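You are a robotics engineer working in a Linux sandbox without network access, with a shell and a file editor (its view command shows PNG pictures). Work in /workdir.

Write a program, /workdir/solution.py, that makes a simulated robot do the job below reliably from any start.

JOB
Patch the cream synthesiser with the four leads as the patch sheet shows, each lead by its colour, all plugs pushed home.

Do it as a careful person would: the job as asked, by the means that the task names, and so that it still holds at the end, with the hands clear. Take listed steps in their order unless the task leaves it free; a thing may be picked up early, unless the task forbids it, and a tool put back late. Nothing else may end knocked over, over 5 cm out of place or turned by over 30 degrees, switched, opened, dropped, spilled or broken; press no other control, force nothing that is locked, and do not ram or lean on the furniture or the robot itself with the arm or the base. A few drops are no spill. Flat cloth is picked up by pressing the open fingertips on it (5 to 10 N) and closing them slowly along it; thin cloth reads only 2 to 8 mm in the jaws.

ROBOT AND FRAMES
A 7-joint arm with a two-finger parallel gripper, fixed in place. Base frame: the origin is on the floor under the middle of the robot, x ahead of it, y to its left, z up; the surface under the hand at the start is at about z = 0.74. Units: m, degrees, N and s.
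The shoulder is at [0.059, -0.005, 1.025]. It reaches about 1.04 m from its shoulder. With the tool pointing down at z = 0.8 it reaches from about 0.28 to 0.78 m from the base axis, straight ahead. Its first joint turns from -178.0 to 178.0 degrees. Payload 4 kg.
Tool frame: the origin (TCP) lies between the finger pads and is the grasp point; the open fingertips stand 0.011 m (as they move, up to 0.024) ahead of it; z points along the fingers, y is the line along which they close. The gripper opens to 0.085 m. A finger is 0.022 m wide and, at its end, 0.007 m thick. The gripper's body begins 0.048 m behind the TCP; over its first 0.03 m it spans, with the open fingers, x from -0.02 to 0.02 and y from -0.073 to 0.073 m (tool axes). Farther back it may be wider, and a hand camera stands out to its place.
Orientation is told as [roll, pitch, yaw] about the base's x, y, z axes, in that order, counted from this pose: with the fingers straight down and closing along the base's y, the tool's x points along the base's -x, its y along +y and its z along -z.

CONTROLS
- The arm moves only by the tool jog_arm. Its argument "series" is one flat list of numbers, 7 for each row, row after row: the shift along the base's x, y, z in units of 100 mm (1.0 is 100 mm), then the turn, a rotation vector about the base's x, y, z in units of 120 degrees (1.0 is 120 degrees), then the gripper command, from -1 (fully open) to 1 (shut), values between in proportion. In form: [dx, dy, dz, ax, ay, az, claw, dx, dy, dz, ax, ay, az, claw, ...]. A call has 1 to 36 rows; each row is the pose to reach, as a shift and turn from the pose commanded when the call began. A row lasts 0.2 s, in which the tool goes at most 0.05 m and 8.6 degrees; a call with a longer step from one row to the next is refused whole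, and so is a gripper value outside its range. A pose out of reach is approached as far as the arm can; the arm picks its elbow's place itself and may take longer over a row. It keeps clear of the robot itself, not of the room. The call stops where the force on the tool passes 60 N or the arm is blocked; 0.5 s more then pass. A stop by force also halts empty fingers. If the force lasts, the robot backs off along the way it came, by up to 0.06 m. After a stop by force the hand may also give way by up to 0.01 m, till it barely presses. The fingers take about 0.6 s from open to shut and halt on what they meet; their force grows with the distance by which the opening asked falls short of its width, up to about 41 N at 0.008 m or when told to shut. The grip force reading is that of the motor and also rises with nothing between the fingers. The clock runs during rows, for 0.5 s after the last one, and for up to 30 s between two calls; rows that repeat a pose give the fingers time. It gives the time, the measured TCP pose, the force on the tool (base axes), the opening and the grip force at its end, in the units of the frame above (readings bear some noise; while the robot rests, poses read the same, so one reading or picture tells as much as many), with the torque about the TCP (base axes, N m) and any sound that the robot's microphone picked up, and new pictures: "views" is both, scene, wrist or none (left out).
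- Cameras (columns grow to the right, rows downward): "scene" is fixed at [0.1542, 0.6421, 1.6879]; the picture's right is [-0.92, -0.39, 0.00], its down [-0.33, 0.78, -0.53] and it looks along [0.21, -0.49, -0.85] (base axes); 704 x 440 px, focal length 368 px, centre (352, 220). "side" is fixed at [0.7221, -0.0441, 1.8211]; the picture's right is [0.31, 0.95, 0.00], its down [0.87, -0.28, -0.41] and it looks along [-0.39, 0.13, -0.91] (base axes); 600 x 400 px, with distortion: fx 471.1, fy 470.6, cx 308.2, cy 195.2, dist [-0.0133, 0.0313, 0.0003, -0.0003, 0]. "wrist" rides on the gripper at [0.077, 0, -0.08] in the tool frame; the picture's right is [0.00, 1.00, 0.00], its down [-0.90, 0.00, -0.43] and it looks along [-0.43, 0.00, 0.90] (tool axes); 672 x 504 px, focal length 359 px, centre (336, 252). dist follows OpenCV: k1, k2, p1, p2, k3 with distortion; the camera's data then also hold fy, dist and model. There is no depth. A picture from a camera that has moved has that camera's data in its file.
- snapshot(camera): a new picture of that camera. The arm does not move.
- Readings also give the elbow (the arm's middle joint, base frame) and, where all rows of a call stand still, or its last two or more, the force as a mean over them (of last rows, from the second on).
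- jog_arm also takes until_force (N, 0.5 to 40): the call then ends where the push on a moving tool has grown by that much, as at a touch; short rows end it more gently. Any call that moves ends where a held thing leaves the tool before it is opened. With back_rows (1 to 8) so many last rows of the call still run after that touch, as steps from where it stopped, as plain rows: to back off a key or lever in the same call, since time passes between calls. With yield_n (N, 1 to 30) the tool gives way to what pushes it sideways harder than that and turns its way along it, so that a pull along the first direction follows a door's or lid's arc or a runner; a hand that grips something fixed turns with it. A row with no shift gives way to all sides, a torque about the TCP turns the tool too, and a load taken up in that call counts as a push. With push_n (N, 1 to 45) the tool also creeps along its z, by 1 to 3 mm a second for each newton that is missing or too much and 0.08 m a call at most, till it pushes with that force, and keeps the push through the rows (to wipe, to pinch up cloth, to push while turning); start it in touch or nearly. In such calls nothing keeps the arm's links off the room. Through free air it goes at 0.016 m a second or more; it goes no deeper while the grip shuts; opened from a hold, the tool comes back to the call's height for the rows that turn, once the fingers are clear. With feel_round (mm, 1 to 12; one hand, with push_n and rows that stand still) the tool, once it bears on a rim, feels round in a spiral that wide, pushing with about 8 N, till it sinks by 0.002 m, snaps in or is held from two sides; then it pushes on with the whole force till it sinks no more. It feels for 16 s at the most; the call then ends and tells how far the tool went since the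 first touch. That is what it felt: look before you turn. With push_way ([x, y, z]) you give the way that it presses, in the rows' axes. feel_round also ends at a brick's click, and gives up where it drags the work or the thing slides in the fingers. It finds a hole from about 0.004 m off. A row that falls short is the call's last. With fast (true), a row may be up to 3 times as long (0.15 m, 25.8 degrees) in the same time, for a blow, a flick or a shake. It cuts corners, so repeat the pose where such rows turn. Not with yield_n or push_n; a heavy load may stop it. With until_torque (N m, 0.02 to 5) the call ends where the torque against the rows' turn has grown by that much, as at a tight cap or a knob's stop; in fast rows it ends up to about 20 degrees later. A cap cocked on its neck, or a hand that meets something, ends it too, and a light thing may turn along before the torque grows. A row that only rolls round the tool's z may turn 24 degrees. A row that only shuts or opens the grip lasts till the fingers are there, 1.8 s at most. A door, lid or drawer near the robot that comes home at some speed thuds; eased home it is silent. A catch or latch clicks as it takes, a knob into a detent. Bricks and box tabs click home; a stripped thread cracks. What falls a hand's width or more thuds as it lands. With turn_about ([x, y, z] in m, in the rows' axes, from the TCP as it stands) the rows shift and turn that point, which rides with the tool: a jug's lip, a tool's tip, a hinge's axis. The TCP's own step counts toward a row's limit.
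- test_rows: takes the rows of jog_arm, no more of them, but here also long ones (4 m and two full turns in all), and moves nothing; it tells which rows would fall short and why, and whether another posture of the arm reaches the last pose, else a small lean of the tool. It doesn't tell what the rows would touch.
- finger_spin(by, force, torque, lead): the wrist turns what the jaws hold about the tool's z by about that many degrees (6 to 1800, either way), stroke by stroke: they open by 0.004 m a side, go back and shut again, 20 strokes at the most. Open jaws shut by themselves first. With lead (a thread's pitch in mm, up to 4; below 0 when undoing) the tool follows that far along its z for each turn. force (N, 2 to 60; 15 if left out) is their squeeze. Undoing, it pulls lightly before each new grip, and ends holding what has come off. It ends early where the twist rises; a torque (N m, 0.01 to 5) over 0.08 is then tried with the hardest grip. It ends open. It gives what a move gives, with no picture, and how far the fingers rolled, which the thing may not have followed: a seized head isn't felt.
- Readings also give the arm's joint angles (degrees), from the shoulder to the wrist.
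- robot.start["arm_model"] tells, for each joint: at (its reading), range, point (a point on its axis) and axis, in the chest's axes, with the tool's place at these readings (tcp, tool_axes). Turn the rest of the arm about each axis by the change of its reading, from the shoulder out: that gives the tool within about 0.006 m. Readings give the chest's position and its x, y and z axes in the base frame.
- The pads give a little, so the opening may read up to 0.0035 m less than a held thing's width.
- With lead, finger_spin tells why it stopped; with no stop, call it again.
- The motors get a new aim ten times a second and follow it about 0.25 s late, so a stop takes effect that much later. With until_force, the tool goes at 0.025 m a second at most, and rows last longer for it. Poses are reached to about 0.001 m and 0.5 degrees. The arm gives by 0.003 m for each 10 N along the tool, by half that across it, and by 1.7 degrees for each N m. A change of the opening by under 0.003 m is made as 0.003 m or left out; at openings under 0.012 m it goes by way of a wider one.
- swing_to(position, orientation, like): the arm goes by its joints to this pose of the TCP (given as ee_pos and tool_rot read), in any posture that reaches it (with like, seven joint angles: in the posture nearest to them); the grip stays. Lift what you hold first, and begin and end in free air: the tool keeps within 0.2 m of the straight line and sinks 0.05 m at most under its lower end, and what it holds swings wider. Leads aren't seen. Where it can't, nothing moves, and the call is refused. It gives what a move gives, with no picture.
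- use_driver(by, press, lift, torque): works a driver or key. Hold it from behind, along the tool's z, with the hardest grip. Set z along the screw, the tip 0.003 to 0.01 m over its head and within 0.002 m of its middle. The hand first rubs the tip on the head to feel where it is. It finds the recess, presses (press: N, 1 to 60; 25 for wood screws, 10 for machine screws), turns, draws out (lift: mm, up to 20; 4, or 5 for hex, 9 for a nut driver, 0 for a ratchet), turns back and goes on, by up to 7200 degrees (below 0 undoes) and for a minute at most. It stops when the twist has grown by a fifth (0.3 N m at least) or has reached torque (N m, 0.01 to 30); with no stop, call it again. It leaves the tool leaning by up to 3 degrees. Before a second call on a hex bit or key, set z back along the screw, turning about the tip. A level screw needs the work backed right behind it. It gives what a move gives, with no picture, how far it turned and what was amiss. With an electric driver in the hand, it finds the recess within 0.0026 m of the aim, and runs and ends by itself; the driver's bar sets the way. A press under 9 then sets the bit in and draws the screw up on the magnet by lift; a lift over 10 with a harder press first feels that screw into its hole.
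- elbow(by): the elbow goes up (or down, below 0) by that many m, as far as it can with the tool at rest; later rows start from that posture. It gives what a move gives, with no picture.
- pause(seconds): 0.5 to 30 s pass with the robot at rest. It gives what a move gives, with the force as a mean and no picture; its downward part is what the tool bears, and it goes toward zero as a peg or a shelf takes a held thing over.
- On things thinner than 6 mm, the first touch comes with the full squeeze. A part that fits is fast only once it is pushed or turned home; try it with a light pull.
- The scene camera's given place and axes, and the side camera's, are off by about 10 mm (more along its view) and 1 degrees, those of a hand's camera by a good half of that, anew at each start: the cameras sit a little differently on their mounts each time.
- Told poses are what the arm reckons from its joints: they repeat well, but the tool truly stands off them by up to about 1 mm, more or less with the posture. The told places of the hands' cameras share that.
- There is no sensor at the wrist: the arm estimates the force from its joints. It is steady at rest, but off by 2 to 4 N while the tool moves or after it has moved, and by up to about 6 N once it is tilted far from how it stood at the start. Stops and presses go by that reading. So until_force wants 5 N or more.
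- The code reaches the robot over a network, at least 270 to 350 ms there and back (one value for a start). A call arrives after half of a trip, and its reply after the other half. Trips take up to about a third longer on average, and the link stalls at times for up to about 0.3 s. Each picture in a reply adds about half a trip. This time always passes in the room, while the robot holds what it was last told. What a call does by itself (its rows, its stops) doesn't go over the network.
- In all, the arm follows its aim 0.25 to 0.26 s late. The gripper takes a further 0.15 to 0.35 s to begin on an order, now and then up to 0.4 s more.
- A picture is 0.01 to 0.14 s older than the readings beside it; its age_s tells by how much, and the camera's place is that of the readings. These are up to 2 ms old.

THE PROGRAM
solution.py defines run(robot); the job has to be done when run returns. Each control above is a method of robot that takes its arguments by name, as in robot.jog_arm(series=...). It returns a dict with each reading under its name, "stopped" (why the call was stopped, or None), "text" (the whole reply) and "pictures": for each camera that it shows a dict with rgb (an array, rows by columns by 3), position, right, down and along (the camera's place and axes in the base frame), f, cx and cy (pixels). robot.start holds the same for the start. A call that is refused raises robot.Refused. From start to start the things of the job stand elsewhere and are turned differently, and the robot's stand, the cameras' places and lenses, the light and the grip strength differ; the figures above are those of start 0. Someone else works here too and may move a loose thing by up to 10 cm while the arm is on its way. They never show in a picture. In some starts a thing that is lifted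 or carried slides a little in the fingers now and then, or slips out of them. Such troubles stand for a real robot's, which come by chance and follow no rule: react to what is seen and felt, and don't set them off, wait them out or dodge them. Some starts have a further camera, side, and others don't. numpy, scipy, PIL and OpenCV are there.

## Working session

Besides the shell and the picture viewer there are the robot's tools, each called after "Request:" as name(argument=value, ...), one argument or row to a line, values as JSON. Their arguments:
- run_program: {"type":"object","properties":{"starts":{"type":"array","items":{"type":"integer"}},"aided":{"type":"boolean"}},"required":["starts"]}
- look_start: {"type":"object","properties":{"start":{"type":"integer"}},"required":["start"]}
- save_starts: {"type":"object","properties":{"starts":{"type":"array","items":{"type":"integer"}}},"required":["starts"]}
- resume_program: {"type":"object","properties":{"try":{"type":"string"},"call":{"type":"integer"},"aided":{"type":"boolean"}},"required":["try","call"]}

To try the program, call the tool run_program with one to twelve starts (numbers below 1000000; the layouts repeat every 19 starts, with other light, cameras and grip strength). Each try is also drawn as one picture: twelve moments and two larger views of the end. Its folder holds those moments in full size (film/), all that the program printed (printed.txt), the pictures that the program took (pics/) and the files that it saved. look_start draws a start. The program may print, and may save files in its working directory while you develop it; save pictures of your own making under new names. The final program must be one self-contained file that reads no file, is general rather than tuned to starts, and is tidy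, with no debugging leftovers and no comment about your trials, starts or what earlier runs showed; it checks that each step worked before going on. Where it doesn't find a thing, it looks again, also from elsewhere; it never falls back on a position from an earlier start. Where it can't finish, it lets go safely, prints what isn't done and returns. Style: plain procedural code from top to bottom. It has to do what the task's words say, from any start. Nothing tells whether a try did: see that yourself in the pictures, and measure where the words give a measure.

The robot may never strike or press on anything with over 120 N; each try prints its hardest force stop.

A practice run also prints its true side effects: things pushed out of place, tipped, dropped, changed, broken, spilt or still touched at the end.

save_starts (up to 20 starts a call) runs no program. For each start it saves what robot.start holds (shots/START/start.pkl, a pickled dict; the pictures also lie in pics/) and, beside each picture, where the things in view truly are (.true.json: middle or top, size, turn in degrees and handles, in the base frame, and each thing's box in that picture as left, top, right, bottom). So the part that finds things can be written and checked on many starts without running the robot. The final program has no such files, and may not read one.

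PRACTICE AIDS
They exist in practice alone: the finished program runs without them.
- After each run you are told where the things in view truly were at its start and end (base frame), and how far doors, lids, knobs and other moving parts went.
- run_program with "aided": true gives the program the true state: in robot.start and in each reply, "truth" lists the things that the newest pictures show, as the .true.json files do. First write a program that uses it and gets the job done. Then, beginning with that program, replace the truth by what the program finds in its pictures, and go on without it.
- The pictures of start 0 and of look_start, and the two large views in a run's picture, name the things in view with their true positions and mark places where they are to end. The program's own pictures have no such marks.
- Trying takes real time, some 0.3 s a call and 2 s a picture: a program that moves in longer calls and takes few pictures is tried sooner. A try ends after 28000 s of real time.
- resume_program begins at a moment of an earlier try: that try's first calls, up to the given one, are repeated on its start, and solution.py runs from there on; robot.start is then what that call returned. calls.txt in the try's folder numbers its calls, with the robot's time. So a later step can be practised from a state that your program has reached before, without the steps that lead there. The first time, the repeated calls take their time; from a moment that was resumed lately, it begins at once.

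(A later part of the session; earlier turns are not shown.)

```bash
cd /workdir; cat src/h_plug.py src/j_plan.py
```

```text
# ---------------------------------------------------------------- finding plugs

def ramp(value, low, high):
    return np.clip((value - low) / (high - low), 0, 1)


def colour_map(pic, colour):
    """How surely each pixel shows a lead of this colour, judged against the colour of the table."""
    if colour not in pic:
        rgb = blur(pic["rgb"].astype(np.float32), 0.6)
        a, b = np.moveaxis(chroma(rgb) - W.wood, -1, 0)
        if colour == "red":
            sure = ramp(a - 0.5 * b, 0.3, 0.65)
        elif colour == "yellow":
            sure = ramp(b - 0.7 * abs(a + 0.05), 0.12, 0.45)
        elif colour == "green":
            sure = ramp(-a - 0.5 * np.maximum(b - 0.3, 0), 0.15, 0.42) * ramp(b - 0.6 * a, 0.0, 0.2)
        else:
            sure = ramp(-a - b, 0.55, 0.95) * ramp(-a, 0.12, 0.28)
        sure = (sure * ramp(rgb.max(2), 12, 30)).astype(np.float32)
        pic[colour] = cv2.morphologyEx(sure, cv2.MORPH_CLOSE, cv2.getStructuringElement(cv2.MORPH_ELLIPSE, (5, 5)))
    return pic[colour]


def cable_map(pic, colour):
    """How surely each pixel shows a thin cable of this colour, judged against what lies round it."""
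    rgb, ground = blur(pic["rgb"].astype(np.float32), 0.7), cv2.medianBlur(pic["rgb"], 25)
    tint, ink = chroma(rgb) - chroma(ground), unit(INKS[colour])
    sure = ramp(tint @ ink - 0.7 * abs(tint @ [ink[1], -ink[0]]), 0.04, 0.2) * ramp(rgb.max(2), 15, 40)
    if colour == "blue":
        sure *= (rgb[..., 0] < 0.9 * ground[..., 0]) | (ground[..., 0] < 70)
    return np.where(unhidden(pic) > 0, blur(sure, 1.0), UNSEEN).astype(np.float32)


def unhidden(pic):
    """1 where the fingers don't hide the picture."""
    if "unhidden" not in pic:
        mask = np.ones(pic["rgb"].shape[:2], np.float32)
        points = np.r_[finger_points(pic["gap"]), box_points((-0.016, 0.016), (-0.04, 0.04), (-0.043, -0.031), 0.01)]
        for side in (-1, 1):
            half = points[side * points[:, 1] >= pic["gap"] / 2 - 1e-6]
            pixels = project(pic, half @ pic["tool"].T + pic["tcp"]).astype(np.int32)
            cv2.fillConvexPoly(mask, cv2.convexHull(pixels), 0.0)
        pic["unhidden"] = cv2.erode(mask, np.ones((5, 5)))
    return pic["unhidden"]


def shades(pic, sigma):
    if sigma not in pic:
        pic[sigma] = blur(np.log(pic["rgb"].astype(np.float32) + 30), sigma)
    return pic[sigma]


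def colour_outline():
    """Points on a plug's coloured outline: way from the tip, to the side, round the rim; normal; weight."""
    rows = []
    for side in (-1, 1):
        rows += [(way, side * BARREL_RADIUS, 0, 0, side, 1) for way in np.linspace(PIN + 0.002, BARREL_END - 0.002, 8)]
        rows += [(PIN, side * BARREL_RADIUS * np.cos(a), BARREL_RADIUS * np.sin(a), 1, 0, 1.3) for a in (0.6, 0.8, 0.95)]
        rows += [(BARREL_END, side * 0.0062, -0.003, -1, 0, 0.7)]
        rows += [(way, side * r, 0, 0, side, 0.7) for way, r in ((0.065, 0.0043), (0.069, 0.0034), (0.073, 0.0026))]
    return np.array(rows).T


def edge_strokes():
    """Short strokes on a plug's edges: way from the tip, radius, angle from the camera; then their changes."""
    rows = []
    for first, last, count in (((0.004, 0.003), (0.025, 0.003), 8), ((0.031, 0.00685), (0.059, 0.00625), 10),
                               ((0.064, 0.0043), (0.0725, 0.0032), 5)):
        slope = (last[1] - first[1]) / (last[0] - first[0])
        rows += [(way, radius, angle, 0.001, 0.001 * slope, 0)
                 for way, radius in np.linspace(first, last, count) for angle in (-1.52, 1.52)]
    for way, radius, angles in ((0.0002, 0.0018, (0.15, 0.5, 0.8)), (0.001, 0.00245, (0.8, 1.0, 1.2)),
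                                (PIN, 0.00695, (0.12, 0.36, 0.6, 0.85, 1.1)), (0.0615, 0.0062, (0.15, 0.45, 0.75, 1.0)),
                                (BARREL_END, 0.0045, (0.25, 0.75)), (PLUG_LENGTH, 0.003, (0.3, 0.8, 1.15))):
        rows += [(way, radius, side * angle, 0, 0, 0.1) for angle in angles for side in (-1, 1)]
    return np.array(rows).T


OUTLINE, STROKES = colour_outline(), edge_strokes()


def units(rows):
    return rows / (np.linalg.norm(rows, axis=-1, keepdims=True) + 1e-9)


def colour_score(pics, colour, tips, axes, reach):
    """For rows of plug poses: how well the colour ends within reach of the outline, in the mean over the pictures."""
    way, aside, around, forth, out, weight = OUTLINE[..., None]
    core = np.c_[[0.005, 0.013, 0.036, 0.046, 0.056, 0.066, 0.071]]
    total, seen = 0.0, 0.0
    for pic in pics:
        colours, clear = colour_map(pic, colour), unhidden(pic)
        sight = units(tips - MIDDLE * axes - camera_pose(pic)[0])
        side = units(np.cross(axes, sight))
        ahead, rim = np.cross(sight, side), np.cross(side, axes)
        rim *= np.sign((rim * ahead).sum(1, keepdims=True))
        points = tips[:, None] - way * axes[:, None] + aside * side[:, None] + around * rim[:, None]
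        normals = reach * (forth * ahead[:, None] + out * side[:, None])
        inner, outer = project(pic, points - normals), project(pic, points + normals)
        shown = sample(clear, inner) * weight.T
        middle = project(pic, tips[:, None] - core * axes[:, None])
        wrong = (abs(sample(colours, middle) - (core.T > PIN)) * sample(clear, middle)).sum(1)
        total += ((sample(colours, inner) - sample(colours, outer)) * shown).sum(1) - 1.5 * wrong
        seen += np.maximum(shown.sum(1), 0.6 * weight.sum())
    return total / seen


def edge_score(pics, tips, axes, sigma, hidden=0.0):
    """For rows of plug poses: how well the pictures, blurred by sigma, show edges along the strokes not hidden."""
    strokes, total, seen = STROKES[:, STROKES[0] >= hidden, None], 0.0, 0.0
    for pic in pics:
        side = units(np.cross(axes, camera_pose(pic)[0] - tips))[:, None]
        toward = np.cross(side, axes[:, None])
        at, on = (project(pic, tips[:, None] - way * axes[:, None] + r * (np.cos(a) * toward + np.sin(a) * side))
                  for way, r, a in (strokes[:3], strokes[:3] + strokes[3:]))
        across = 1.15 * sigma * units((on - at)[..., ::-1] * [1, -1])
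        step = np.linalg.norm(sample(shades(pic, sigma), at + across) - sample(shades(pic, sigma), at - across), axis=-1)
        shown = sample(unhidden(pic), at)
        total += (step / (step + 0.25) * shown).sum(1)
        seen += np.maximum(shown.sum(1), 0.6 * shown.shape[1])
    return total / seen


def plug_score(pics, colour, tips, axes, sigma=0.7):
    return edge_score(pics, tips, axes, sigma) + 0.3 * colour_score(pics, colour, tips, axes, 0.0017 * sigma)


def plug_at(colour, middle, axis, quality=0.0):
    return SimpleNamespace(colour=colour, middle=middle, axis=axis, tip=middle + MIDDLE * axis, quality=quality)


def plug_frame(axis, side=None):
    """Axes x along the plug, y level or else toward the given side, and z across both."""
    side = np.cross(UP, axis) + [1e-9, 0, 0] if side is None else side
    side = unit(side - axis * (side @ axis))
    return np.c_[axis, side, np.cross(axis, side)]


def varied(plug, frame, rows):
    """Tips and axes for rows of three shifts and two leans of a plug, along the axes of the frame."""
    axes = units(plug.axis + rows[:, 3:] @ frame[:, 1:].T)
    return plug.middle + rows[:, :3] @ frame.T + MIDDLE * axes, axes


def climb(score, plug, spread, rounds, side=None):
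    """Improve a plug's pose by rounds of sampling that close in on the best score(tips, axes)."""
    rng, frame = np.random.default_rng(0), plug_frame(plug.axis, side)
    x, scatter = np.zeros(5), np.eye(5)
    for _ in range(rounds):
        rows = x + rng.normal(size=(160, 5)) @ np.linalg.cholesky(scatter + 1e-6 * np.eye(5)).T
        best = rows[np.argsort(-score(*varied(plug, frame, rows * spread)))[:16]]
        x, scatter = best.mean(0), 0.4 * scatter + 0.6 * (best - x).T @ (best - x) / len(best)
    tips, axes = varied(plug, frame, x[None] * spread)
    return plug_at(plug.colour, tips[0] - MIDDLE * axes[0], axes[0], score(tips, axes)[0])


def refine_plug(pics, plug):
    """Fit a loose plug finely; one that comes out a little inside what it lies on is raised."""
    plug = climb(lambda *poses: plug_score(pics, plug.colour, *poses), plug, [0.002, 0.002, 0.003, 0.05, 0.2], 16)
    ends = [(plug.tip - way * plug.axis, r) for way, r in ((0, PIN_RADIUS), (PIN, BARREL_RADIUS), (BARREL_END, BARREL_RADIUS))]
    sunk = max(support(end) + r * np.hypot(*plug.axis[:2]) - end[2] for end, r in ends)
    return plug_at(plug.colour, plug.middle + sunk * (0 < sunk < 0.004) * UP, plug.axis, plug.quality)


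def cover(pic, mask, a, b, radius):
    """Zero a rod between two points in a picture-sized mask."""
    ends = project(pic, np.array([a, b])).round().astype(int).clip(-5000, 5000)
    depth = max(((a + b) / 2 - camera_pose(pic)[0]) @ pic["along"], 0.05)
    cv2.line(mask, ends[0].tolist(), ends[1].tolist(), 0.0, int(2 * radius * pic["f"] / depth) + 2)


def thick_spots(pic, colour):
    """Pixels where the colour is as wide as a plug's barrel, the clearest first; seated plugs are left out."""
    colours = colour_map(pic, colour) * unhidden(pic)
    for socket in W.seated:
        cover(pic, colours, socket_point(socket), socket_point(socket) + 0.04 * UP, 0.009)
    width = 0.014 * pic["f"] / (camera_pose(pic)[0][2] - W.table)
    thick = blur(colours, 0.35 * width) - blur(colours, 1.5 * width)
    spots = []
    while len(spots) < 6 and thick.max() > 0.17:
        spots.append(cv2.minMaxLoc(thick)[3])
        cv2.circle(thick, spots[-1], int(1.5 * width), 0.0, -1)
    return spots


def plug_on_ray(pics, colour, pic, pixel):
    """The plug that fits the pictures best among those whose barrel one of them shows at this pixel, or None."""
    heights, yaws, pitches = (k.reshape(-1, 1) for k in np.meshgrid(
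        W.table + BARREL_RADIUS + np.r_[0:0.1:0.0097], np.radians(np.r_[0:360:20]), np.radians([20, 0, -20, -45, -70])))
    middles = on_level(pic, [pixel], heights)
    axes = np.c_[np.cos(pitches) * np.cos(yaws), np.cos(pitches) * np.sin(yaws), np.sin(pitches)]
    k = np.argmax(colour_score(pics, colour, middles + MIDDLE * axes, axes, 0.0035) - 0.05 * abs(pitches[:, 0]))
    rough = [climb(lambda *poses: colour_score(pics, colour, *poses, 0.002), plug_at(colour, middles[k], axis),
                   [0.004, 0.003, 0.005, 0.2, 0.25], 7) for axis in (axes[k], -axes[k])]
    enough = max(0.3, max(plug.quality for plug in rough) - 0.2)
    return max((refine_plug(pics, plug) for plug in rough if plug.quality > enough),
               key=lambda plug: plug.quality, default=None)


def find_plugs(pics, colour):
    """The loose plugs of one colour that the pictures show, the surest first."""
    plugs = []
    for pic in pics:
        for pixel in thick_spots(pic, colour):
            unexplained = np.ones(pic["rgb"].shape[:2], np.float32)
            for plug in plugs:
                cover(pic, unexplained, plug.tip - 0.034 * plug.axis, plug.tip - 0.068 * plug.axis, 0.007)
            plug = plug_on_ray(pics, colour, pic, pixel) if unexplained[pixel[::-1]] else None
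            known = [other.middle for other in plugs] + [socket_point(s) + h * UP for s in W.seated for h in (0.016, 0.03)]
            if (plug is not None and plug.quality > 0.63 and plug.middle[2] > support(plug.middle)
                    and plug.tip[2] > (W.synth[2] if off_synth(plug.tip) < -0.004 else W.table) - 0.004
                    and all(np.linalg.norm(plug.middle - place) > 0.011 for place in known)):
                plug.pics = pics
                plugs.append(plug)
    return sorted(plugs, key=lambda plug: -plug.quality)[:2]


def measure_hold(pic, hold):
    """How the held plug sits in the tool's frame, or None if it isn't seen.

    It may have slid far, but it takes clear edges to depart from the given hold, the more so if that was measured.
    """
    pics, R = [dict(pic, unhidden=np.ones(pic["rgb"].shape[:2], np.float32))], pic["tool"]
    before = plug_at(hold.colour, pic["tcp"] + R @ hold.middle, R @ hold.axis)
    doubt, most = (0.003, 0.12) if hold.quality else (0.005, 0.05)

    def score(tips, axes):
        change = ((tips - before.tip) ** 2).sum(1) + ((0.03 * (axes - before.axis)) ** 2).sum(1)
        return plug_score(pics, hold.colour, tips, axes) - most * change / (change + doubt**2)

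    rows = np.stack(np.meshgrid(np.r_[-0.02:0.021:0.00125], 0, np.r_[-0.009:0.01:0.003], 0, np.r_[-0.48:0.5:0.08]), -1)
    tips, axes = varied(before, plug_frame(before.axis, R[:, 1]), rows.reshape(-1, 5))
    rough = np.argsort(-plug_score(pics, hold.colour, tips, axes, 1.6))[[0, 3, 12]]
    starts = [before] + [plug_at(hold.colour, tips[k] - MIDDLE * axes[k], axes[k]) for k in rough]
    plug = max((climb(score, start, [0.0015, 0.0006, 0.002, 0.006, 0.06], 16, R[:, 1]) for start in starts),
               key=lambda plug: plug.quality)
    trace('hold', plug.quality, R.T @ (plug.tip - pic["tcp"]), np.degrees(np.arcsin(plug.axis @ R[:, 2])))
    if plug.quality < 0.5:
        return None
    return plug_at(hold.colour, R.T @ (plug.middle - pic["tcp"]), R.T @ plug.axis, plug.quality)


def standing_height(pics, socket):
    """How far the plug in a socket stands proud of home, and how well such a plug fits the pictures."""
    shifts = np.stack(np.meshgrid(*[np.r_[-0.001:0.0011:0.0005]] * 2, np.r_[-0.002:0.02:0.0005]), -1).reshape(-1, 3)
    tips, axes = socket_point(socket) + shifts + (NUT - PIN) * UP, np.tile(-UP, (len(shifts), 1))
    score = edge_score(pics, tips, axes, 0.7, PIN)
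    return shifts[score.argmax(), 2], score.max()


def trace_cable(pics, colour, start, direction, length):
    """The course of a cable that leaves start in this direction, and for each of its points how surely it is seen."""
    maps = [cable_map(pic, colour) for pic in pics]
    rng, courses, directions, costs = np.random.default_rng(0), start[None, None], direction[None], np.zeros(1)

    def seen(points):
        return np.array([sample(image, project(pic, points[None]), UNSEEN)[0] for pic, image in zip(pics, maps)])

    for _ in range(int(length / CABLE_STEP)):
        parent = np.arange(20000) % len(courses)
        onward = units(directions[parent] + rng.normal(size=(len(parent), 3)) * rng.choice([0.1, 0.4], (len(parent), 1)))
        points = courses[parent, -1] + CABLE_STEP * onward
        doubt, height = -np.log(0.1 + seen(points)), points[:, 2] - support(points)
        cost = (costs[parent] + 0.5 * (doubt.max(0) + doubt.mean(0)) + 2.5 * (1 - (onward * directions[parent]).sum(1))
                + 3 * height + 300 * np.maximum(0, -height))
        order = np.argsort(cost)
        places = np.rint(np.c_[points / 0.003, onward / 0.6])[order] @ rng.random(6)
        best = order[np.sort(np.unique(places, return_index=True)[1])[:1200]]
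        courses = np.concatenate([courses[parent[best]], points[best, None]], 1)
        directions, costs = onward[best], cost[best]
    return courses[0], seen(courses[0]).min(0)


def wood_colour(pic):
    """The colour of the table, from a band round the synthesiser."""
    u, v = np.meshgrid(np.r_[-0.3:0.3:0.005], np.r_[-0.16:0.12:0.005])
    band = (abs(u) > 0.22) | (v < -0.13)
    pixels = project(pic, synth_point(u, v, -SYNTH_HEIGHT))
    return np.median(chroma(sample(blur(pic["rgb"], 1), pixels))[band & in_picture(pic, pixels)], 0)


# ---------------------------------------------------------------- planning grips

def grip(tilt_deg, flip=False, roll_deg=0, way=MIDDLE, depth=0.0055, opening=OPENING):
    """A grip in the plug's frame, so far from its tip: the fingers lean toward the tip and reach past the axis."""
    tilt, roll = np.radians([tilt_deg, roll_deg])
    R = turn([roll, 0, 0]) @ turn([0, -tilt, 0]) @ np.diag([-1.0, 1.0, -1.0] if flip else [1.0, -1.0, -1.0])
    p = turn([roll, 0, 0]) @ [-way, 0, 0.011 * abs(np.sin(tilt)) - depth] - 0.024 * R[:, 2]
    cost = (OPENING - opening) * 100 + abs(roll_deg) / 300 + np.interp(depth, [0.0025, 0.0055, 0.009], [1.0, 0.1, 0.0])
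    return SimpleNamespace(p=p, R=R, back=turn([roll, 0, 0]) @ UP, opening=opening, cost=cost,
                           kind=(tilt_deg, flip, roll_deg, way), on_cable=False)


def grips_of(tilts, flips, rolls, ways, cost):
    grips = [grip(tilt, flip, roll, way, depth, opening) for tilt in tilts for flip in flips for roll in rolls
             for way in ways for depth in (0.009, 0.0055, 0.0025) for opening in (OPENING, 0.02)]
    for g in grips:
        g.cost += cost(g.kind[0], g.kind[3])
    return grips


# A plug can be stood upright only if the fingers lean far. To lay it somewhere else any grip will do,
# but only from one on its barrel with the camera toward its tip can the hand lean over without letting go.
PLUGGING_GRIPS = grips_of((40, 46, 50, 55, 60, 66), [False],
                          (0, 10, -10, 25, -25, 45, -45, 70, -70, 100, -100, 140, -140, 180),
                          [MIDDLE], lambda tilt, way: abs(tilt - 57) / 20)
LEANING_GRIPS = grips_of(range(-45, 46, 15), [False], (0, 10, -10, 25, -25, 45, -45, 70, -70), (MIDDLE, 0.037),
                         lambda tilt, way: abs(tilt - 20) / 120 + (MIDDLE - way) * 50)
MOVING_GRIPS = grips_of(range(-45, 61, 15), (False, True), (0, 10, -10, 30, -30, 60, -60), (MIDDLE, 0.036, 0.017),
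                        lambda tilt, way: abs(tilt) / 90 + (MIDDLE - way) * 50)


def cable_grips(plug):
    """Grips from above on the cable behind a plug; level is the same grip once the plug lies on the table."""
    course, sure = trace_cable(plug.pics, plug.colour, plug.tip - PLUG_LENGTH * plug.axis, -plug.axis, 0.18)
    frame, flat, grips = plug_frame(plug.axis), plug_frame(unit(plug.axis * [1, 1, 0] + 1e-6)), []
    for k in range(2, len(course) - 1):
        if sure[k] < 0.4 or sure[:k].mean() < 0.4:
            continue
        along = plug_frame(unit((course[k - 1] - course[k + 1]) * [1, 1, 0] + 1e-6))
        p = np.r_[course[k, :2], max(course[k, 2] - 0.01, support(course[k]) + 0.002) + 0.024]
        for flip in (False, True):
            R = along @ grip(0, flip).R
            level = SimpleNamespace(p=flat.T @ (p - plug.tip) * [1, 1, 0] + 0.02 * UP, R=flat.T @ R)
            grips.append(SimpleNamespace(p=frame.T @ (p - plug.tip), R=frame.T @ R, back=frame.T @ UP, opening=OPENING,
                                         cost=0.05 * abs(k - 5), kind=(k, flip), on_cable=True, level=level))
    return grips


def grip_poses(grips, tip, axis):
    frame = plug_frame(axis)
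    return np.array([g.p for g in grips]) @ frame.T + tip, frame @ np.array([g.R for g in grips])


def cable_cost(p, R, opening, cables):
    """For rows of tool poses: a cost for cables under the fingertips or between them."""
    points = np.concatenate([finger_points(gap) for gap in (opening, 0.019)])
    placed = points[points[:, 2] > 0.01] @ R.transpose(0, 2, 1) + p[:, None]
    low = placed[..., 2] < W.room.fixed[cell(placed)] + 0.006
    return 3.0 * ((cables[cell(placed)] > 0) & low).any(1)


def cables_beside(plug, on_cable):
    """The map of all leads without the part that is to be gripped."""
    own = np.full(MAP.shape[:2], on_cable, np.float32)
    raise_bar(own, plug.tip - 0.03 * plug.axis, plug.tip - 0.075 * plug.axis, 0.014, 1)
    return np.max([W.cables[c] * (own == 0 if c == plug.colour else 1) for c in COLOURS], 0)


def rate_grips(grips, plug):
    """The grips that the hand and the arm can take on a plug, as (cost, grip, posture over it)."""
    if not grips:
        return []
    p, R = grip_poses(grips, plug.tip, plug.axis)
    cost, cables = np.array([g.cost for g in grips]), cables_beside(plug, grips[0].on_cable)
    for failed_p, failed_R in W.failed_grips:
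        cost += 2.0 * (np.linalg.norm(p - failed_p, axis=1) < 0.015) * ((R * failed_R).sum((1, 2)) > 2.9)
    for opening in {g.opening for g in grips}:
        rows = np.flatnonzero([g.opening == opening for g in grips])
        cost[rows] += np.where(hand_room(p[rows], R[rows], opening) > FLOOR_GAP, 0, np.inf)
        rows = rows[np.isfinite(cost[rows])]
        cost[rows] += cable_cost(p[rows], R[rows], opening, cables)
        cost[rows] += np.where(hand_room(p[rows], R[rows], opening + 0.004) > 0, 0, 0.7)
    best_of_kind = {grips[k].kind: k for k in np.argsort(-cost) if np.isfinite(cost[k])}
    free = np.array(sorted(best_of_kind.values(), key=lambda k: cost[k])[:70], int)
    row, q = postures(p[free], R[free])
    row = free[row]
    over, reached = inverse(p[row] + HOVER * UP, R[row], q, rounds=8, ease=False)
    good = reached & (arm_room(q) > 0) & (abs(over - q).max(1) < 0.6)
    cost = cost[row] + (strain(q) + strain(over)) / 2 + effort(over, W.q) / 5 + 8 * sinking(W.room.wires, p[row], R[row])
    return sorted([(cost[k], grips[row[k]], over[k]) for k in np.flatnonzero(good)], key=lambda option: option[0])


def hold_of(g, colour):
    """A gripped plug in the tool's frame."""
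    return plug_at(colour, -g.R.T @ g.p - MIDDLE * g.R[0], g.R[0])


def upright(hold, azimuth):
    """The tool's axes when the held plug points down and the wrist leans toward the azimuth."""
    lean = unit(hold.axis * hold.axis[2] - UP)
    return (np.c_[-UP, heading(azimuth), np.cross(-UP, heading(azimuth))]
            @ np.c_[hold.axis, lean, np.cross(hold.axis, lean)].T)


def rate_pluggings(hold, socket, start):
    """The ways to push a held plug into a socket, as (cost, posture over the socket)."""
    azimuths = np.radians(np.r_[0:360:15])
    R = np.array([upright(hold, azimuth) for azimuth in azimuths])
    p = socket_point(socket) - PIN * UP - R @ hold.tip
    palm = height_over(W.room.palm, PALM, p, R)
    free = np.flatnonzero(hand_room(p, R, OPENING + 0.004) > 0)
    row, q = postures(p[free], R[free])
    row = free[row]
    over, reached = inverse(p[row] + (PIN + AIM_HEIGHT) * UP, R[row], q, rounds=8, ease=False)
    away, left = inverse(p[row] - 0.04 * R[row, :, 2] + 0.03 * UP, R[row], q, rounds=8, ease=False)
    good = reached & left & (arm_room(q) > 0.005) & (np.maximum(abs(over - q), abs(away - q)).max(1) < 0.6)
    cost = 30 * np.maximum(0, 0.02 - palm) + 12 * sinking(W.room.wires, p, R, PALM)
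    for anchor in anchors(hold.colour):
        cost += 0.6 * ramp(-R[:, :, 2] @ unit((anchor - socket_point(socket)) * [1, 1, 0] + 1e-6), 0.1, 0.55)
    cost = cost[row] + strain(q) + strain(over) + effort(over, start)
    return sorted([(cost[k], over[k]) for k in np.flatnonzero(good)], key=lambda option: option[0])


def nearest_socket(plug):
    return min(free_sockets(plug.colour), key=lambda socket: np.linalg.norm(socket_point(socket) - plug.middle))


def plan_plugging(plug):
    """Ways to take a loose plug straight to its socket."""
    socket = nearest_socket(plug)
    return [SimpleNamespace(cost=cost + more / 2, plug=plug, grip=g, q=q, there=None, socket=socket)
            for cost, g, q in rate_grips(PLUGGING_GRIPS, plug)[:8]
            for more, _ in rate_pluggings(hold_of(g, plug.colour), socket, q)[:1]]


def resting_places(plug, least_way):
    """Poses on the bare table or the panel in which the hand could lean over a plug, as (cost, tip, axis).

    With a least way the plug is to be left there: it has to go that far, and it would spring back from a turn.
    """
    floor = MAP + support(MAP)[..., None] * UP
    on_panel = (off_synth(MAP) < 0) & (least_way == 0)
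    taken = (W.room.fingers > floor[..., 2] + 0.002) | (((W.bare == 0) | (off_synth(MAP) < 0.004)) & ~on_panel)
    taken = taken.astype(np.uint8)
    others = np.max([W.cables[colour] for colour in COLOURS if colour != plug.colour], 0)
    shut = widen(taken, 0.03) | widen(others, 0.024)
    middles = floor[::10, ::10][shut[::10, ::10] == 0] + BARREL_RADIUS * UP
    middles, axes = np.repeat(middles, 24, 0), np.tile([heading(a) for a in np.radians(np.r_[0:360:15])], (len(middles), 1))
    tips, way = middles + MIDDLE * axes, np.linalg.norm(middles - plug.middle, axis=1)
    cost = 4 * way + 25 * np.maximum(0, least_way - way)
    cost += (1.2 if least_way else 0.6) * np.arccos(np.clip(axes @ plug.axis, -1, 1))
    cost += 0.3 * widen(W.cables[plug.colour], 0.02)[cell(middles)] + 3 * widen(taken, 0.012)[cell(tips)]
    cost += 0.3 * widen(taken, 0.05)[cell(middles)] + 0.5 * on_panel[cell(middles)]
    cost += 30 * np.maximum(0, 0.08 - slack(plug.colour, tips - PLUG_LENGTH * axes))
    g = grip(55)
    frames = np.stack([axes, np.cross(UP, axes), np.tile(UP, (len(axes), 1))], 2)
    p, R = tips + frames @ g.p, frames @ g.R
    reach = np.linalg.norm(p - 0.31 * R[:, :, 2] - W.arm.points[1], axis=1)
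    order = np.array([k for k in np.argsort(cost) if 0.33 < reach[k] < 0.68][:2500], int)
    order = order[hand_room(p[order] + 0.002 * UP, R[order], 0.04) > 0][:150]
    row, q = postures(p[order], R[order])
    row, best = order[row], {}
    total = cost[row] + strain(q) / 2 + 9 * (arm_room(q) < 0.01) + 8 * sinking(W.room.wires, p[row], R[row])
    for k in np.argsort(total):
        best.setdefault(row[k], (total[k], tips[row[k]], axes[row[k]]))
    return list(best.values())[:40]


def poses_at(g, places):
    return [np.concatenate(k) for k in zip(*(grip_poses([g], tip, axis) for _, tip, axis in places))]


def plan_moving(plug, grips, lean):
    """Ways to lay a plug in a better place and, if asked, to lean the hand over there and take it to its socket."""
    options, plans, socket, more = rate_grips(grips, plug), [], None, 0.0
    places = resting_places(plug, 0 if lean else 0.07 + 0.02 * W.moves[plug.colour]) if options else []
    if places and lean:
        socket = nearest_socket(plug)
        more = min([cost for cost, _ in rate_pluggings(hold_of(grip(55), plug.colour), socket, options[0][2])] + [np.inf])
    for cost, g, q in options[:8] if places and more < np.inf else []:
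        p, R = poses_at(g.level if g.on_cable else grip(*g.kind[:2], 0, g.kind[3]), places)
        row, there = postures(p + HOVER * UP, R)
        down, reached = inverse(p[row], R[row], there, rounds=8, ease=False)
        good = reached & (hand_room(p[row], R[row], OPENING) > 0) & (arm_room(down) > 0)
        total = cost + more / 2 + np.array([places[k][0] for k in row]) + strain(there) / 2 + effort(there, q) / 2
        if lean:
            p, R = poses_at(grip(55), places)
            leant, reached = inverse(p[row], R[row], down, rounds=20, ease=False)
            good &= reached & (leant[:, 5] * down[:, 5] > 0.06) & (arm_room(leant) > 0)
            total += strain(leant) / 2 + np.maximum(0, abs(leant - down).max(1) - 1.0)
        plans += [SimpleNamespace(cost=total[k], plug=plug, grip=g, q=q, there=there[k], socket=socket)
                  for k in np.flatnonzero(good)]
    return plans


def plan_next(plugs):
    """The best next step for a lead, or None. A plug close by the synthesiser goes first, lest it be pushed closer."""
    best = None
    for surcharge, planner in ((0.0, plan_plugging),
                               (0.5, lambda plug: plan_moving(plug, LEANING_GRIPS, True)),
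                               (3.5, lambda plug: plan_moving(plug, MOVING_GRIPS, False)),
                               (4.5, lambda plug: plan_moving(plug, cable_grips(plug), False))):
        for plug in plugs if best is None or best.cost > surcharge + 1.5 else []:
            update_room([other for other in W.loose if other is not plug], plug.colour)
            for plan in planner(plug):
                plan.cost += surcharge + sum(ramp(-abs(off_synth(other.middle)), -0.09, -0.04)
                                             for other in plugs if other is not plug)
                best = plan if best is None or plan.cost < best.cost else best
    return best
```

```bash
cd /workdir; cat src/d_arm.py src/f_move.py src/z_debug.py
```

```text
# ---------------------------------------------------------------- the arm's kinematics

def read_arm(start):
    model, chest = start["arm_model"], np.array(start["chest axes"])
    axes = np.array(model["axis"]) @ chest
    axes /= np.linalg.norm(axes, axis=1, keepdims=True)
    W.arm = SimpleNamespace(
        at=np.radians(model["at"]), limits=np.radians(model["range"]), axes=axes,
        points=np.array(model["point"]) @ chest + start["chest position"],
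        cross=np.array([np.cross(np.eye(3), a) for a in axes]),
        tcp=np.array(start["ee_pos"]), R=rotation_of(start["tool_rot"]))


def forward(q):
    """For rows of joint angles: the TCP, the tool's axes, and the places and axes of the joints."""
    arm, n = W.arm, len(q)
    R, shift = np.tile(np.eye(3), (n, 1, 1)), np.zeros((n, 3))
    points, axes = np.zeros((n, 7, 3)), np.zeros((n, 7, 3))
    for j in range(7):
        points[:, j], axes[:, j] = R @ arm.points[j] + shift, R @ arm.axes[j]
        angle, K = (q[:, j] - arm.at[j])[:, None, None], arm.cross[j]
        R = R @ (np.eye(3) + np.sin(angle) * K + (1 - np.cos(angle)) * (K @ K))
        shift = points[:, j] - R @ arm.points[j]
    return R @ arm.tcp + shift, R @ arm.R, points, axes


def limit_depth(q):
    """How far each joint is within half a radian of its limits, with a sign."""
    return np.maximum(0, q - W.arm.limits[:, 1] + 0.5) - np.maximum(0, W.arm.limits[:, 0] + 0.5 - q)


def strain(q):
    """A cost for postures with a joint near its limit, a twisted upper arm or a straight wrist."""
    return 6 * (limit_depth(q) ** 2).sum(-1) + 0.5 * q[..., 2] ** 2 + 2 * np.maximum(0, 0.3 - abs(q[..., 5]))


def inverse(p, R, q, rounds=30, ease=True, turn_weight=0.3):
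    """Joint angles near the rows of q that put the tool at (p, R), and which of them get there."""
    low, high = (W.arm.limits + np.radians([5, -5])).T
    for k in range(rounds):
        tcp, axes_now, points, axes = forward(q)
        twist = Rotation.from_matrix(R @ axes_now.transpose(0, 2, 1)).as_rotvec()
        error = np.c_[p - tcp, turn_weight * twist]
        J = np.concatenate([np.cross(axes, tcp[:, None] - points), turn_weight * axes], 2)
        wish = np.zeros_like(q)
        if ease and k < rounds - 8:
            wish -= 0.9 * limit_depth(q)
            wish[:, 2] -= 0.15 * q[:, 2]
        rest = error - (wish[:, None] @ J)[:, 0]
        step = wish + (J @ np.linalg.solve(J.transpose(0, 2, 1) @ J + 1e-4 * np.eye(6), rest[..., None]))[..., 0]
        q = np.clip(q + step / np.maximum(1, abs(step).max(1, keepdims=True) / 0.5), low, high)
    return q, np.linalg.norm(error, axis=1) < 5e-4


def postures(p, R):
    """Easy postures for rows of tool poses: the row that each belongs to, and its joint angles."""
    wrists = np.radians([(0, 70, -100), (0, 70, 100), (-80, 60, -90), (-80, 60, 90), (80, 60, -90), (80, 60, 90),
                         (0, -50, -100), (0, -50, 100)])
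    row = np.repeat(np.arange(len(p)), len(wrists))
    wrist_place = (p - 0.31 * R[:, :, 2] - W.arm.points[1])[row]
    q = np.zeros((len(row), 7))
    q[:, 0], q[:, 1], q[:, 3] = np.arctan2(wrist_place[:, 1], wrist_place[:, 0]), 0.5, 1.4
    q[:, 4:] = np.tile(wrists, (len(p), 1))
    near = np.linalg.norm(wrist_place, axis=1) < 0.74
    row, q = row[near], q[near]
    if not len(row):
        return row, q
    q, reached = inverse(p[row], R[row], q)
    reached &= (abs(q[:, 2]) < 1.4) & (q[:, 1] > -0.7) & (q[:, 3] > 0.25)
    return row[reached], q[reached]


def effort(q, other):
    """A cost for going from one posture to another."""
    return 0.5 * abs(q - other).max(-1) + 0.1 * abs(q - other).sum(-1)


# ---------------------------------------------------------------- moving

def note(reply):
    """Keep the readings of a reply."""
    W.p, W.R = np.array(reply["ee_pos"]), rotation_of(reply["tool_rot"])
    W.q, W.force = np.radians(reply["joint angles"]), np.array(reply["force"])
    W.gap = reply["finger_gap"]
    W.snapped |= "snap" in reply["text"].partition("heard")[2]
    return reply


def jog(shift=(0, 0, 0), rotvec=(0, 0, 0), step=0.03, hold=0, **options):
    """Shift and turn the tool along a straight line, then stand still for some rows."""
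    shift, rotvec = np.asarray(shift, float), np.degrees(rotvec)
    n = int(np.clip(np.ceil(max(np.linalg.norm(shift) / step, np.linalg.norm(rotvec) / 6)), 1, 36 - hold))
    claw = float(np.clip(1 - 2 * W.opening / 0.085, -1, 1))
    parts = np.r_[np.arange(1, n + 1) / n, np.ones(hold)]
    rows = [float(k) for part in parts for k in (*(shift * part * 10), *(rotvec * part / 120), claw)]
    return note(W.robot.jog_arm(series=rows, **options))


def glide(p, R=None, **options):
    rotvec = np.zeros(3) if R is None else Rotation.from_matrix(R @ W.R.T).as_rotvec()
    return jog(p - W.p, rotvec, **options)


def set_fingers(opening, hold=1):
    W.opening = opening
    return jog(hold=hold)


def touch_down(way, force=6, step=0.002):
    """Go down by way at the most, till something is felt. Tells whether it was."""
    return bool(jog(-way * UP, step=step, until_force=force)["stopped"])


def snapshot():
    """A picture of the hand camera, with the hand's state beside it."""
    return dict(W.robot.snapshot(camera="wrist")["pictures"]["wrist"], tcp=W.p, tool=W.R, gap=W.gap)


def swing(q):
    p, R = forward(q[None])[:2]
    note(W.robot.swing_to(position=p[0].tolist(), orientation=rpy_of(R[0]).tolist(), like=np.degrees(q).tolist()))


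def path_is_free(way, load):
    """Whether the hand, the arm and the plug that is the load stay clear between the given postures."""
    q = np.concatenate([np.linspace(a, b, int(abs(b - a).max() / 0.06) + 2) for a, b in zip(way, way[1:])])
    p, R = forward(q)[:2]
    rooms = [np.minimum(hand_room(p, R, min(W.gap, 0.04)), arm_room(q)) - 0.015, -sinking(W.room.ceiling, p, R)]
    if load is not None:
        rooms.append(height_over(W.room.palm, load.tip - np.c_[[0.0, 0.03, 0.06]] * load.axis, p, R) - 0.01)
        rooms.append(slack(load.colour, p + R @ (load.tip - PLUG_LENGTH * load.axis)))
    return all(room.min() >= min(0, room[0] - 0.002, room[-1] - 0.002) for room in rooms)


def find_way(start, goal, load=None):
    """Postures that lead from start to goal, with the TCP on a straight line or on an arch over it; or None."""
    ends = forward(np.array([start, goal]))[0]
    for arch in (0.0, 0.03, 0.06, 0.1, 0.16, 0.24):
        for n in (1, 2, 3, 5, 8):
            part = np.linspace(0, 1, n + 1)[:, None]
            line = ends[0] + part * (ends[1] - ends[0]) + arch * np.sqrt(4 * part * (1 - part)) * UP
            way = start + part * (goal - start)
            way, reached = inverse(line, np.eye(3), way, rounds=10, ease=False, turn_weight=0.0)
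            way[0], way[-1] = start, goal
            sag = np.linalg.norm(forward((way[1:] + way[:-1]) / 2)[0] - (line[1:] + line[:-1]) / 2, axis=1)
            if reached.all() and sag.max() < (0.045 if load is None else 0.025) and path_is_free(way, load):
                return list(way[1:])
    return None


def raised(q, extra):
    """The posture straight above q in which the hand is over the ceiling, or as near to it as the arm gets."""
    p, R = forward(q[None])[:2]
    depth = sinking(W.room.ceiling, p, R)[0] + extra
    lifts = np.linspace(depth + 0.012, 0.001, 8)[:, None] * UP
    higher, reached = inverse(p + lifts, R, np.tile(q, (8, 1)), rounds=12, ease=False)
    return higher[reached.argmax()] if depth and reached.any() else q


def pull(p, R=None):
    """Go to a pose slowly, giving up where something holds the hand back. Tells whether it got there."""
    return any(not glide(p, R, step=step, until_force=force)["stopped"] for step, force in ((0.01, 6), (0.005, 7)))


def rise(top):
    """Go straight up to a height; if a lead hangs on the hand, slip out of it. Tells whether the hand is free."""
    start, behind = W.p, unit(-W.R[:, 2] * [1, 1, 0] + 1e-3 * W.R[:, 0] * [1, 1, 0])
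    aside = np.cross(UP, behind)
    for dodge in (0 * UP, 0.07 * behind, -0.06 * behind, 0.13 * behind, 0.07 * aside, -0.07 * aside):
        if dodge.any():
            trace('SNAG', W.p - start, pic=True)
            level = np.r_[start[:2], max(start[2], W.p[2] - 0.06)]
            if hand_room(np.linspace(level, level + dodge, 10), np.tile(W.R, (10, 1, 1)), W.gap).min() < 0:
                continue
            pull(level)
            pull(level + dodge)
        if pull(np.r_[W.p[:2], top]):
            return True
    return False


def travel(goal, load=None):
    """Take the arm to a posture; under the ceiling it only goes straight up and down. Tells whether it got there."""
    if abs(goal - W.q).max() < 0.005:
        return True
    for extra in (0.0, 0.04, 0.1):
        start, end = raised(W.q, extra), raised(goal, extra)
        way = find_way(start, end, load)
        if way:
            break
    else:
        trace('NOPATH', load is not None)
        return False
    (top, over, p), (*_, R) = forward(np.array([start, end, goal]))[:2]
    if start is not W.q:
        way = rise(top[2]) and (find_way(W.q, end, load) or abs(W.q - start).max() < 0.1 and way)
    try:
        for q in way or []:
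            swing(q)
    except W.robot.Refused:
        return False
    return np.linalg.norm(over - W.p) < 0.01 and bool(way) and (end is goal or pull(p, R))


def slanted(azimuth, slant_deg):
    """The direction of a look that comes from the side of the azimuth, so far off the vertical."""
    slant = np.radians(slant_deg)
    return -np.sin(slant) * heading(azimuth) - np.cos(slant) * UP


def in_sight(target, direction):
    points = target - np.r_[0.012:0.15:0.004][:, None] * direction
    return (points[:, 2] > W.room.fixed[cell(points)]).all()


def look_at(target, distance, directions, tops=np.radians(np.r_[0:360:30])):
    """A picture of the target from the handiest of the directions, with its top toward one of the tops."""
    in_tool = turn([0, -np.radians(15), 0])  # puts the target where the fingers leave the picture free
    p, R = [], []
    for direction in [d for d in directions if in_sight(target, d)] or directions:
        for top in tops:
            across = unit(np.cross(direction, heading(top)))
            R.append(np.c_[np.cross(across, direction), across, direction] @ in_tool.T)
            p.append(target - distance * direction - R[-1] @ CAMERA_IN_TOOL)
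    p, R = np.array(p), np.array(R)
    free = hand_room(p, R, 0.04) > 0.03
    q = postures(p[free], R[free])[1]
    q = q[arm_room(q) > 0.02]
    for k in np.argsort(strain(q) + effort(q, W.q) + 30 * sinking(W.room.ceiling, *forward(q)[:2]))[:4]:
        if travel(q[k]):
            return snapshot()
    return None


# DEBUG
import pickle, traceback, os
np.set_printoptions(suppress=True, precision=4, linewidth=250)
LOG = []
class Spy:
    def __init__(s, robot):
        s.r = robot; s.start = robot.start; s.Refused = robot.Refused; s.n = 0; s.t = 0; s.truth = None
    def __getattr__(s, name):
        def call(**k):
            try: r = getattr(s.r, name)(**k)
            except s.Refused as e:
                trace('REFUSED', name, e); raise
            s.n += 1; s.t = r.get('time_s', s.t)
            if r.get('truth') and r.get('pictures'): s.truth = r['truth']
            if name == 'snapshot': LOG.append(dict(n=s.n, tcp=W.p, tool=W.R, gap=W.gap, q=W.q, truth=r.get('truth'), W=state()))
            if any('reach' in x for x in r): trace('SHORT', name, [x for x in r if 'reach' in x])
            if 'heard' in r['text'] or (r.get('stopped') and 'until_force' not in k): trace('TEXT', r.get('stopped'), r['text'].partition('heard')[2][:80])
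            return r
        return call
def state():
    import copy
    return copy.deepcopy({k: v for k, v in vars(W).items() if k in ('table', 'mount', 'synth', 'sheet', 'seated', 'wood', 'patch', 'last_seen', 'hold', 'unsnapped', 'courses', 'moves')})
def dump(name):
    pickle.dump({k: v for k, v in vars(W).items() if k not in ('robot', 'room')}, open(name, 'wb'))
def trace(tag, *a, pic=False):
    if pic: W.robot.snapshot(camera='wrist')
    with open('trace.txt', 'a') as f: print(W.robot.n, round(W.robot.t), tag, *[round(x, 4) if isinstance(x, float) else x for x in a], file=f)
    if tag == 'survey':
        import gzip
        d = {k: v for k, v in vars(W).items() if k not in ('robot', 'room')}
        d['loose'] = [SimpleNamespace(**{k: v for k, v in vars(p).items() if k != 'pics'}) for p in W.loose]
        pickle.dump(d, gzip.open('W%03d.pkl.gz' % W.robot.n, 'wb', 1))
_run = run
def run(robot):
    try: _run(Spy(robot))
    except Exception:
        trace('CRASH', traceback.format_exc()); print('CRASH')
    pickle.dump(LOG, open('log.pkl', 'wb'))
```

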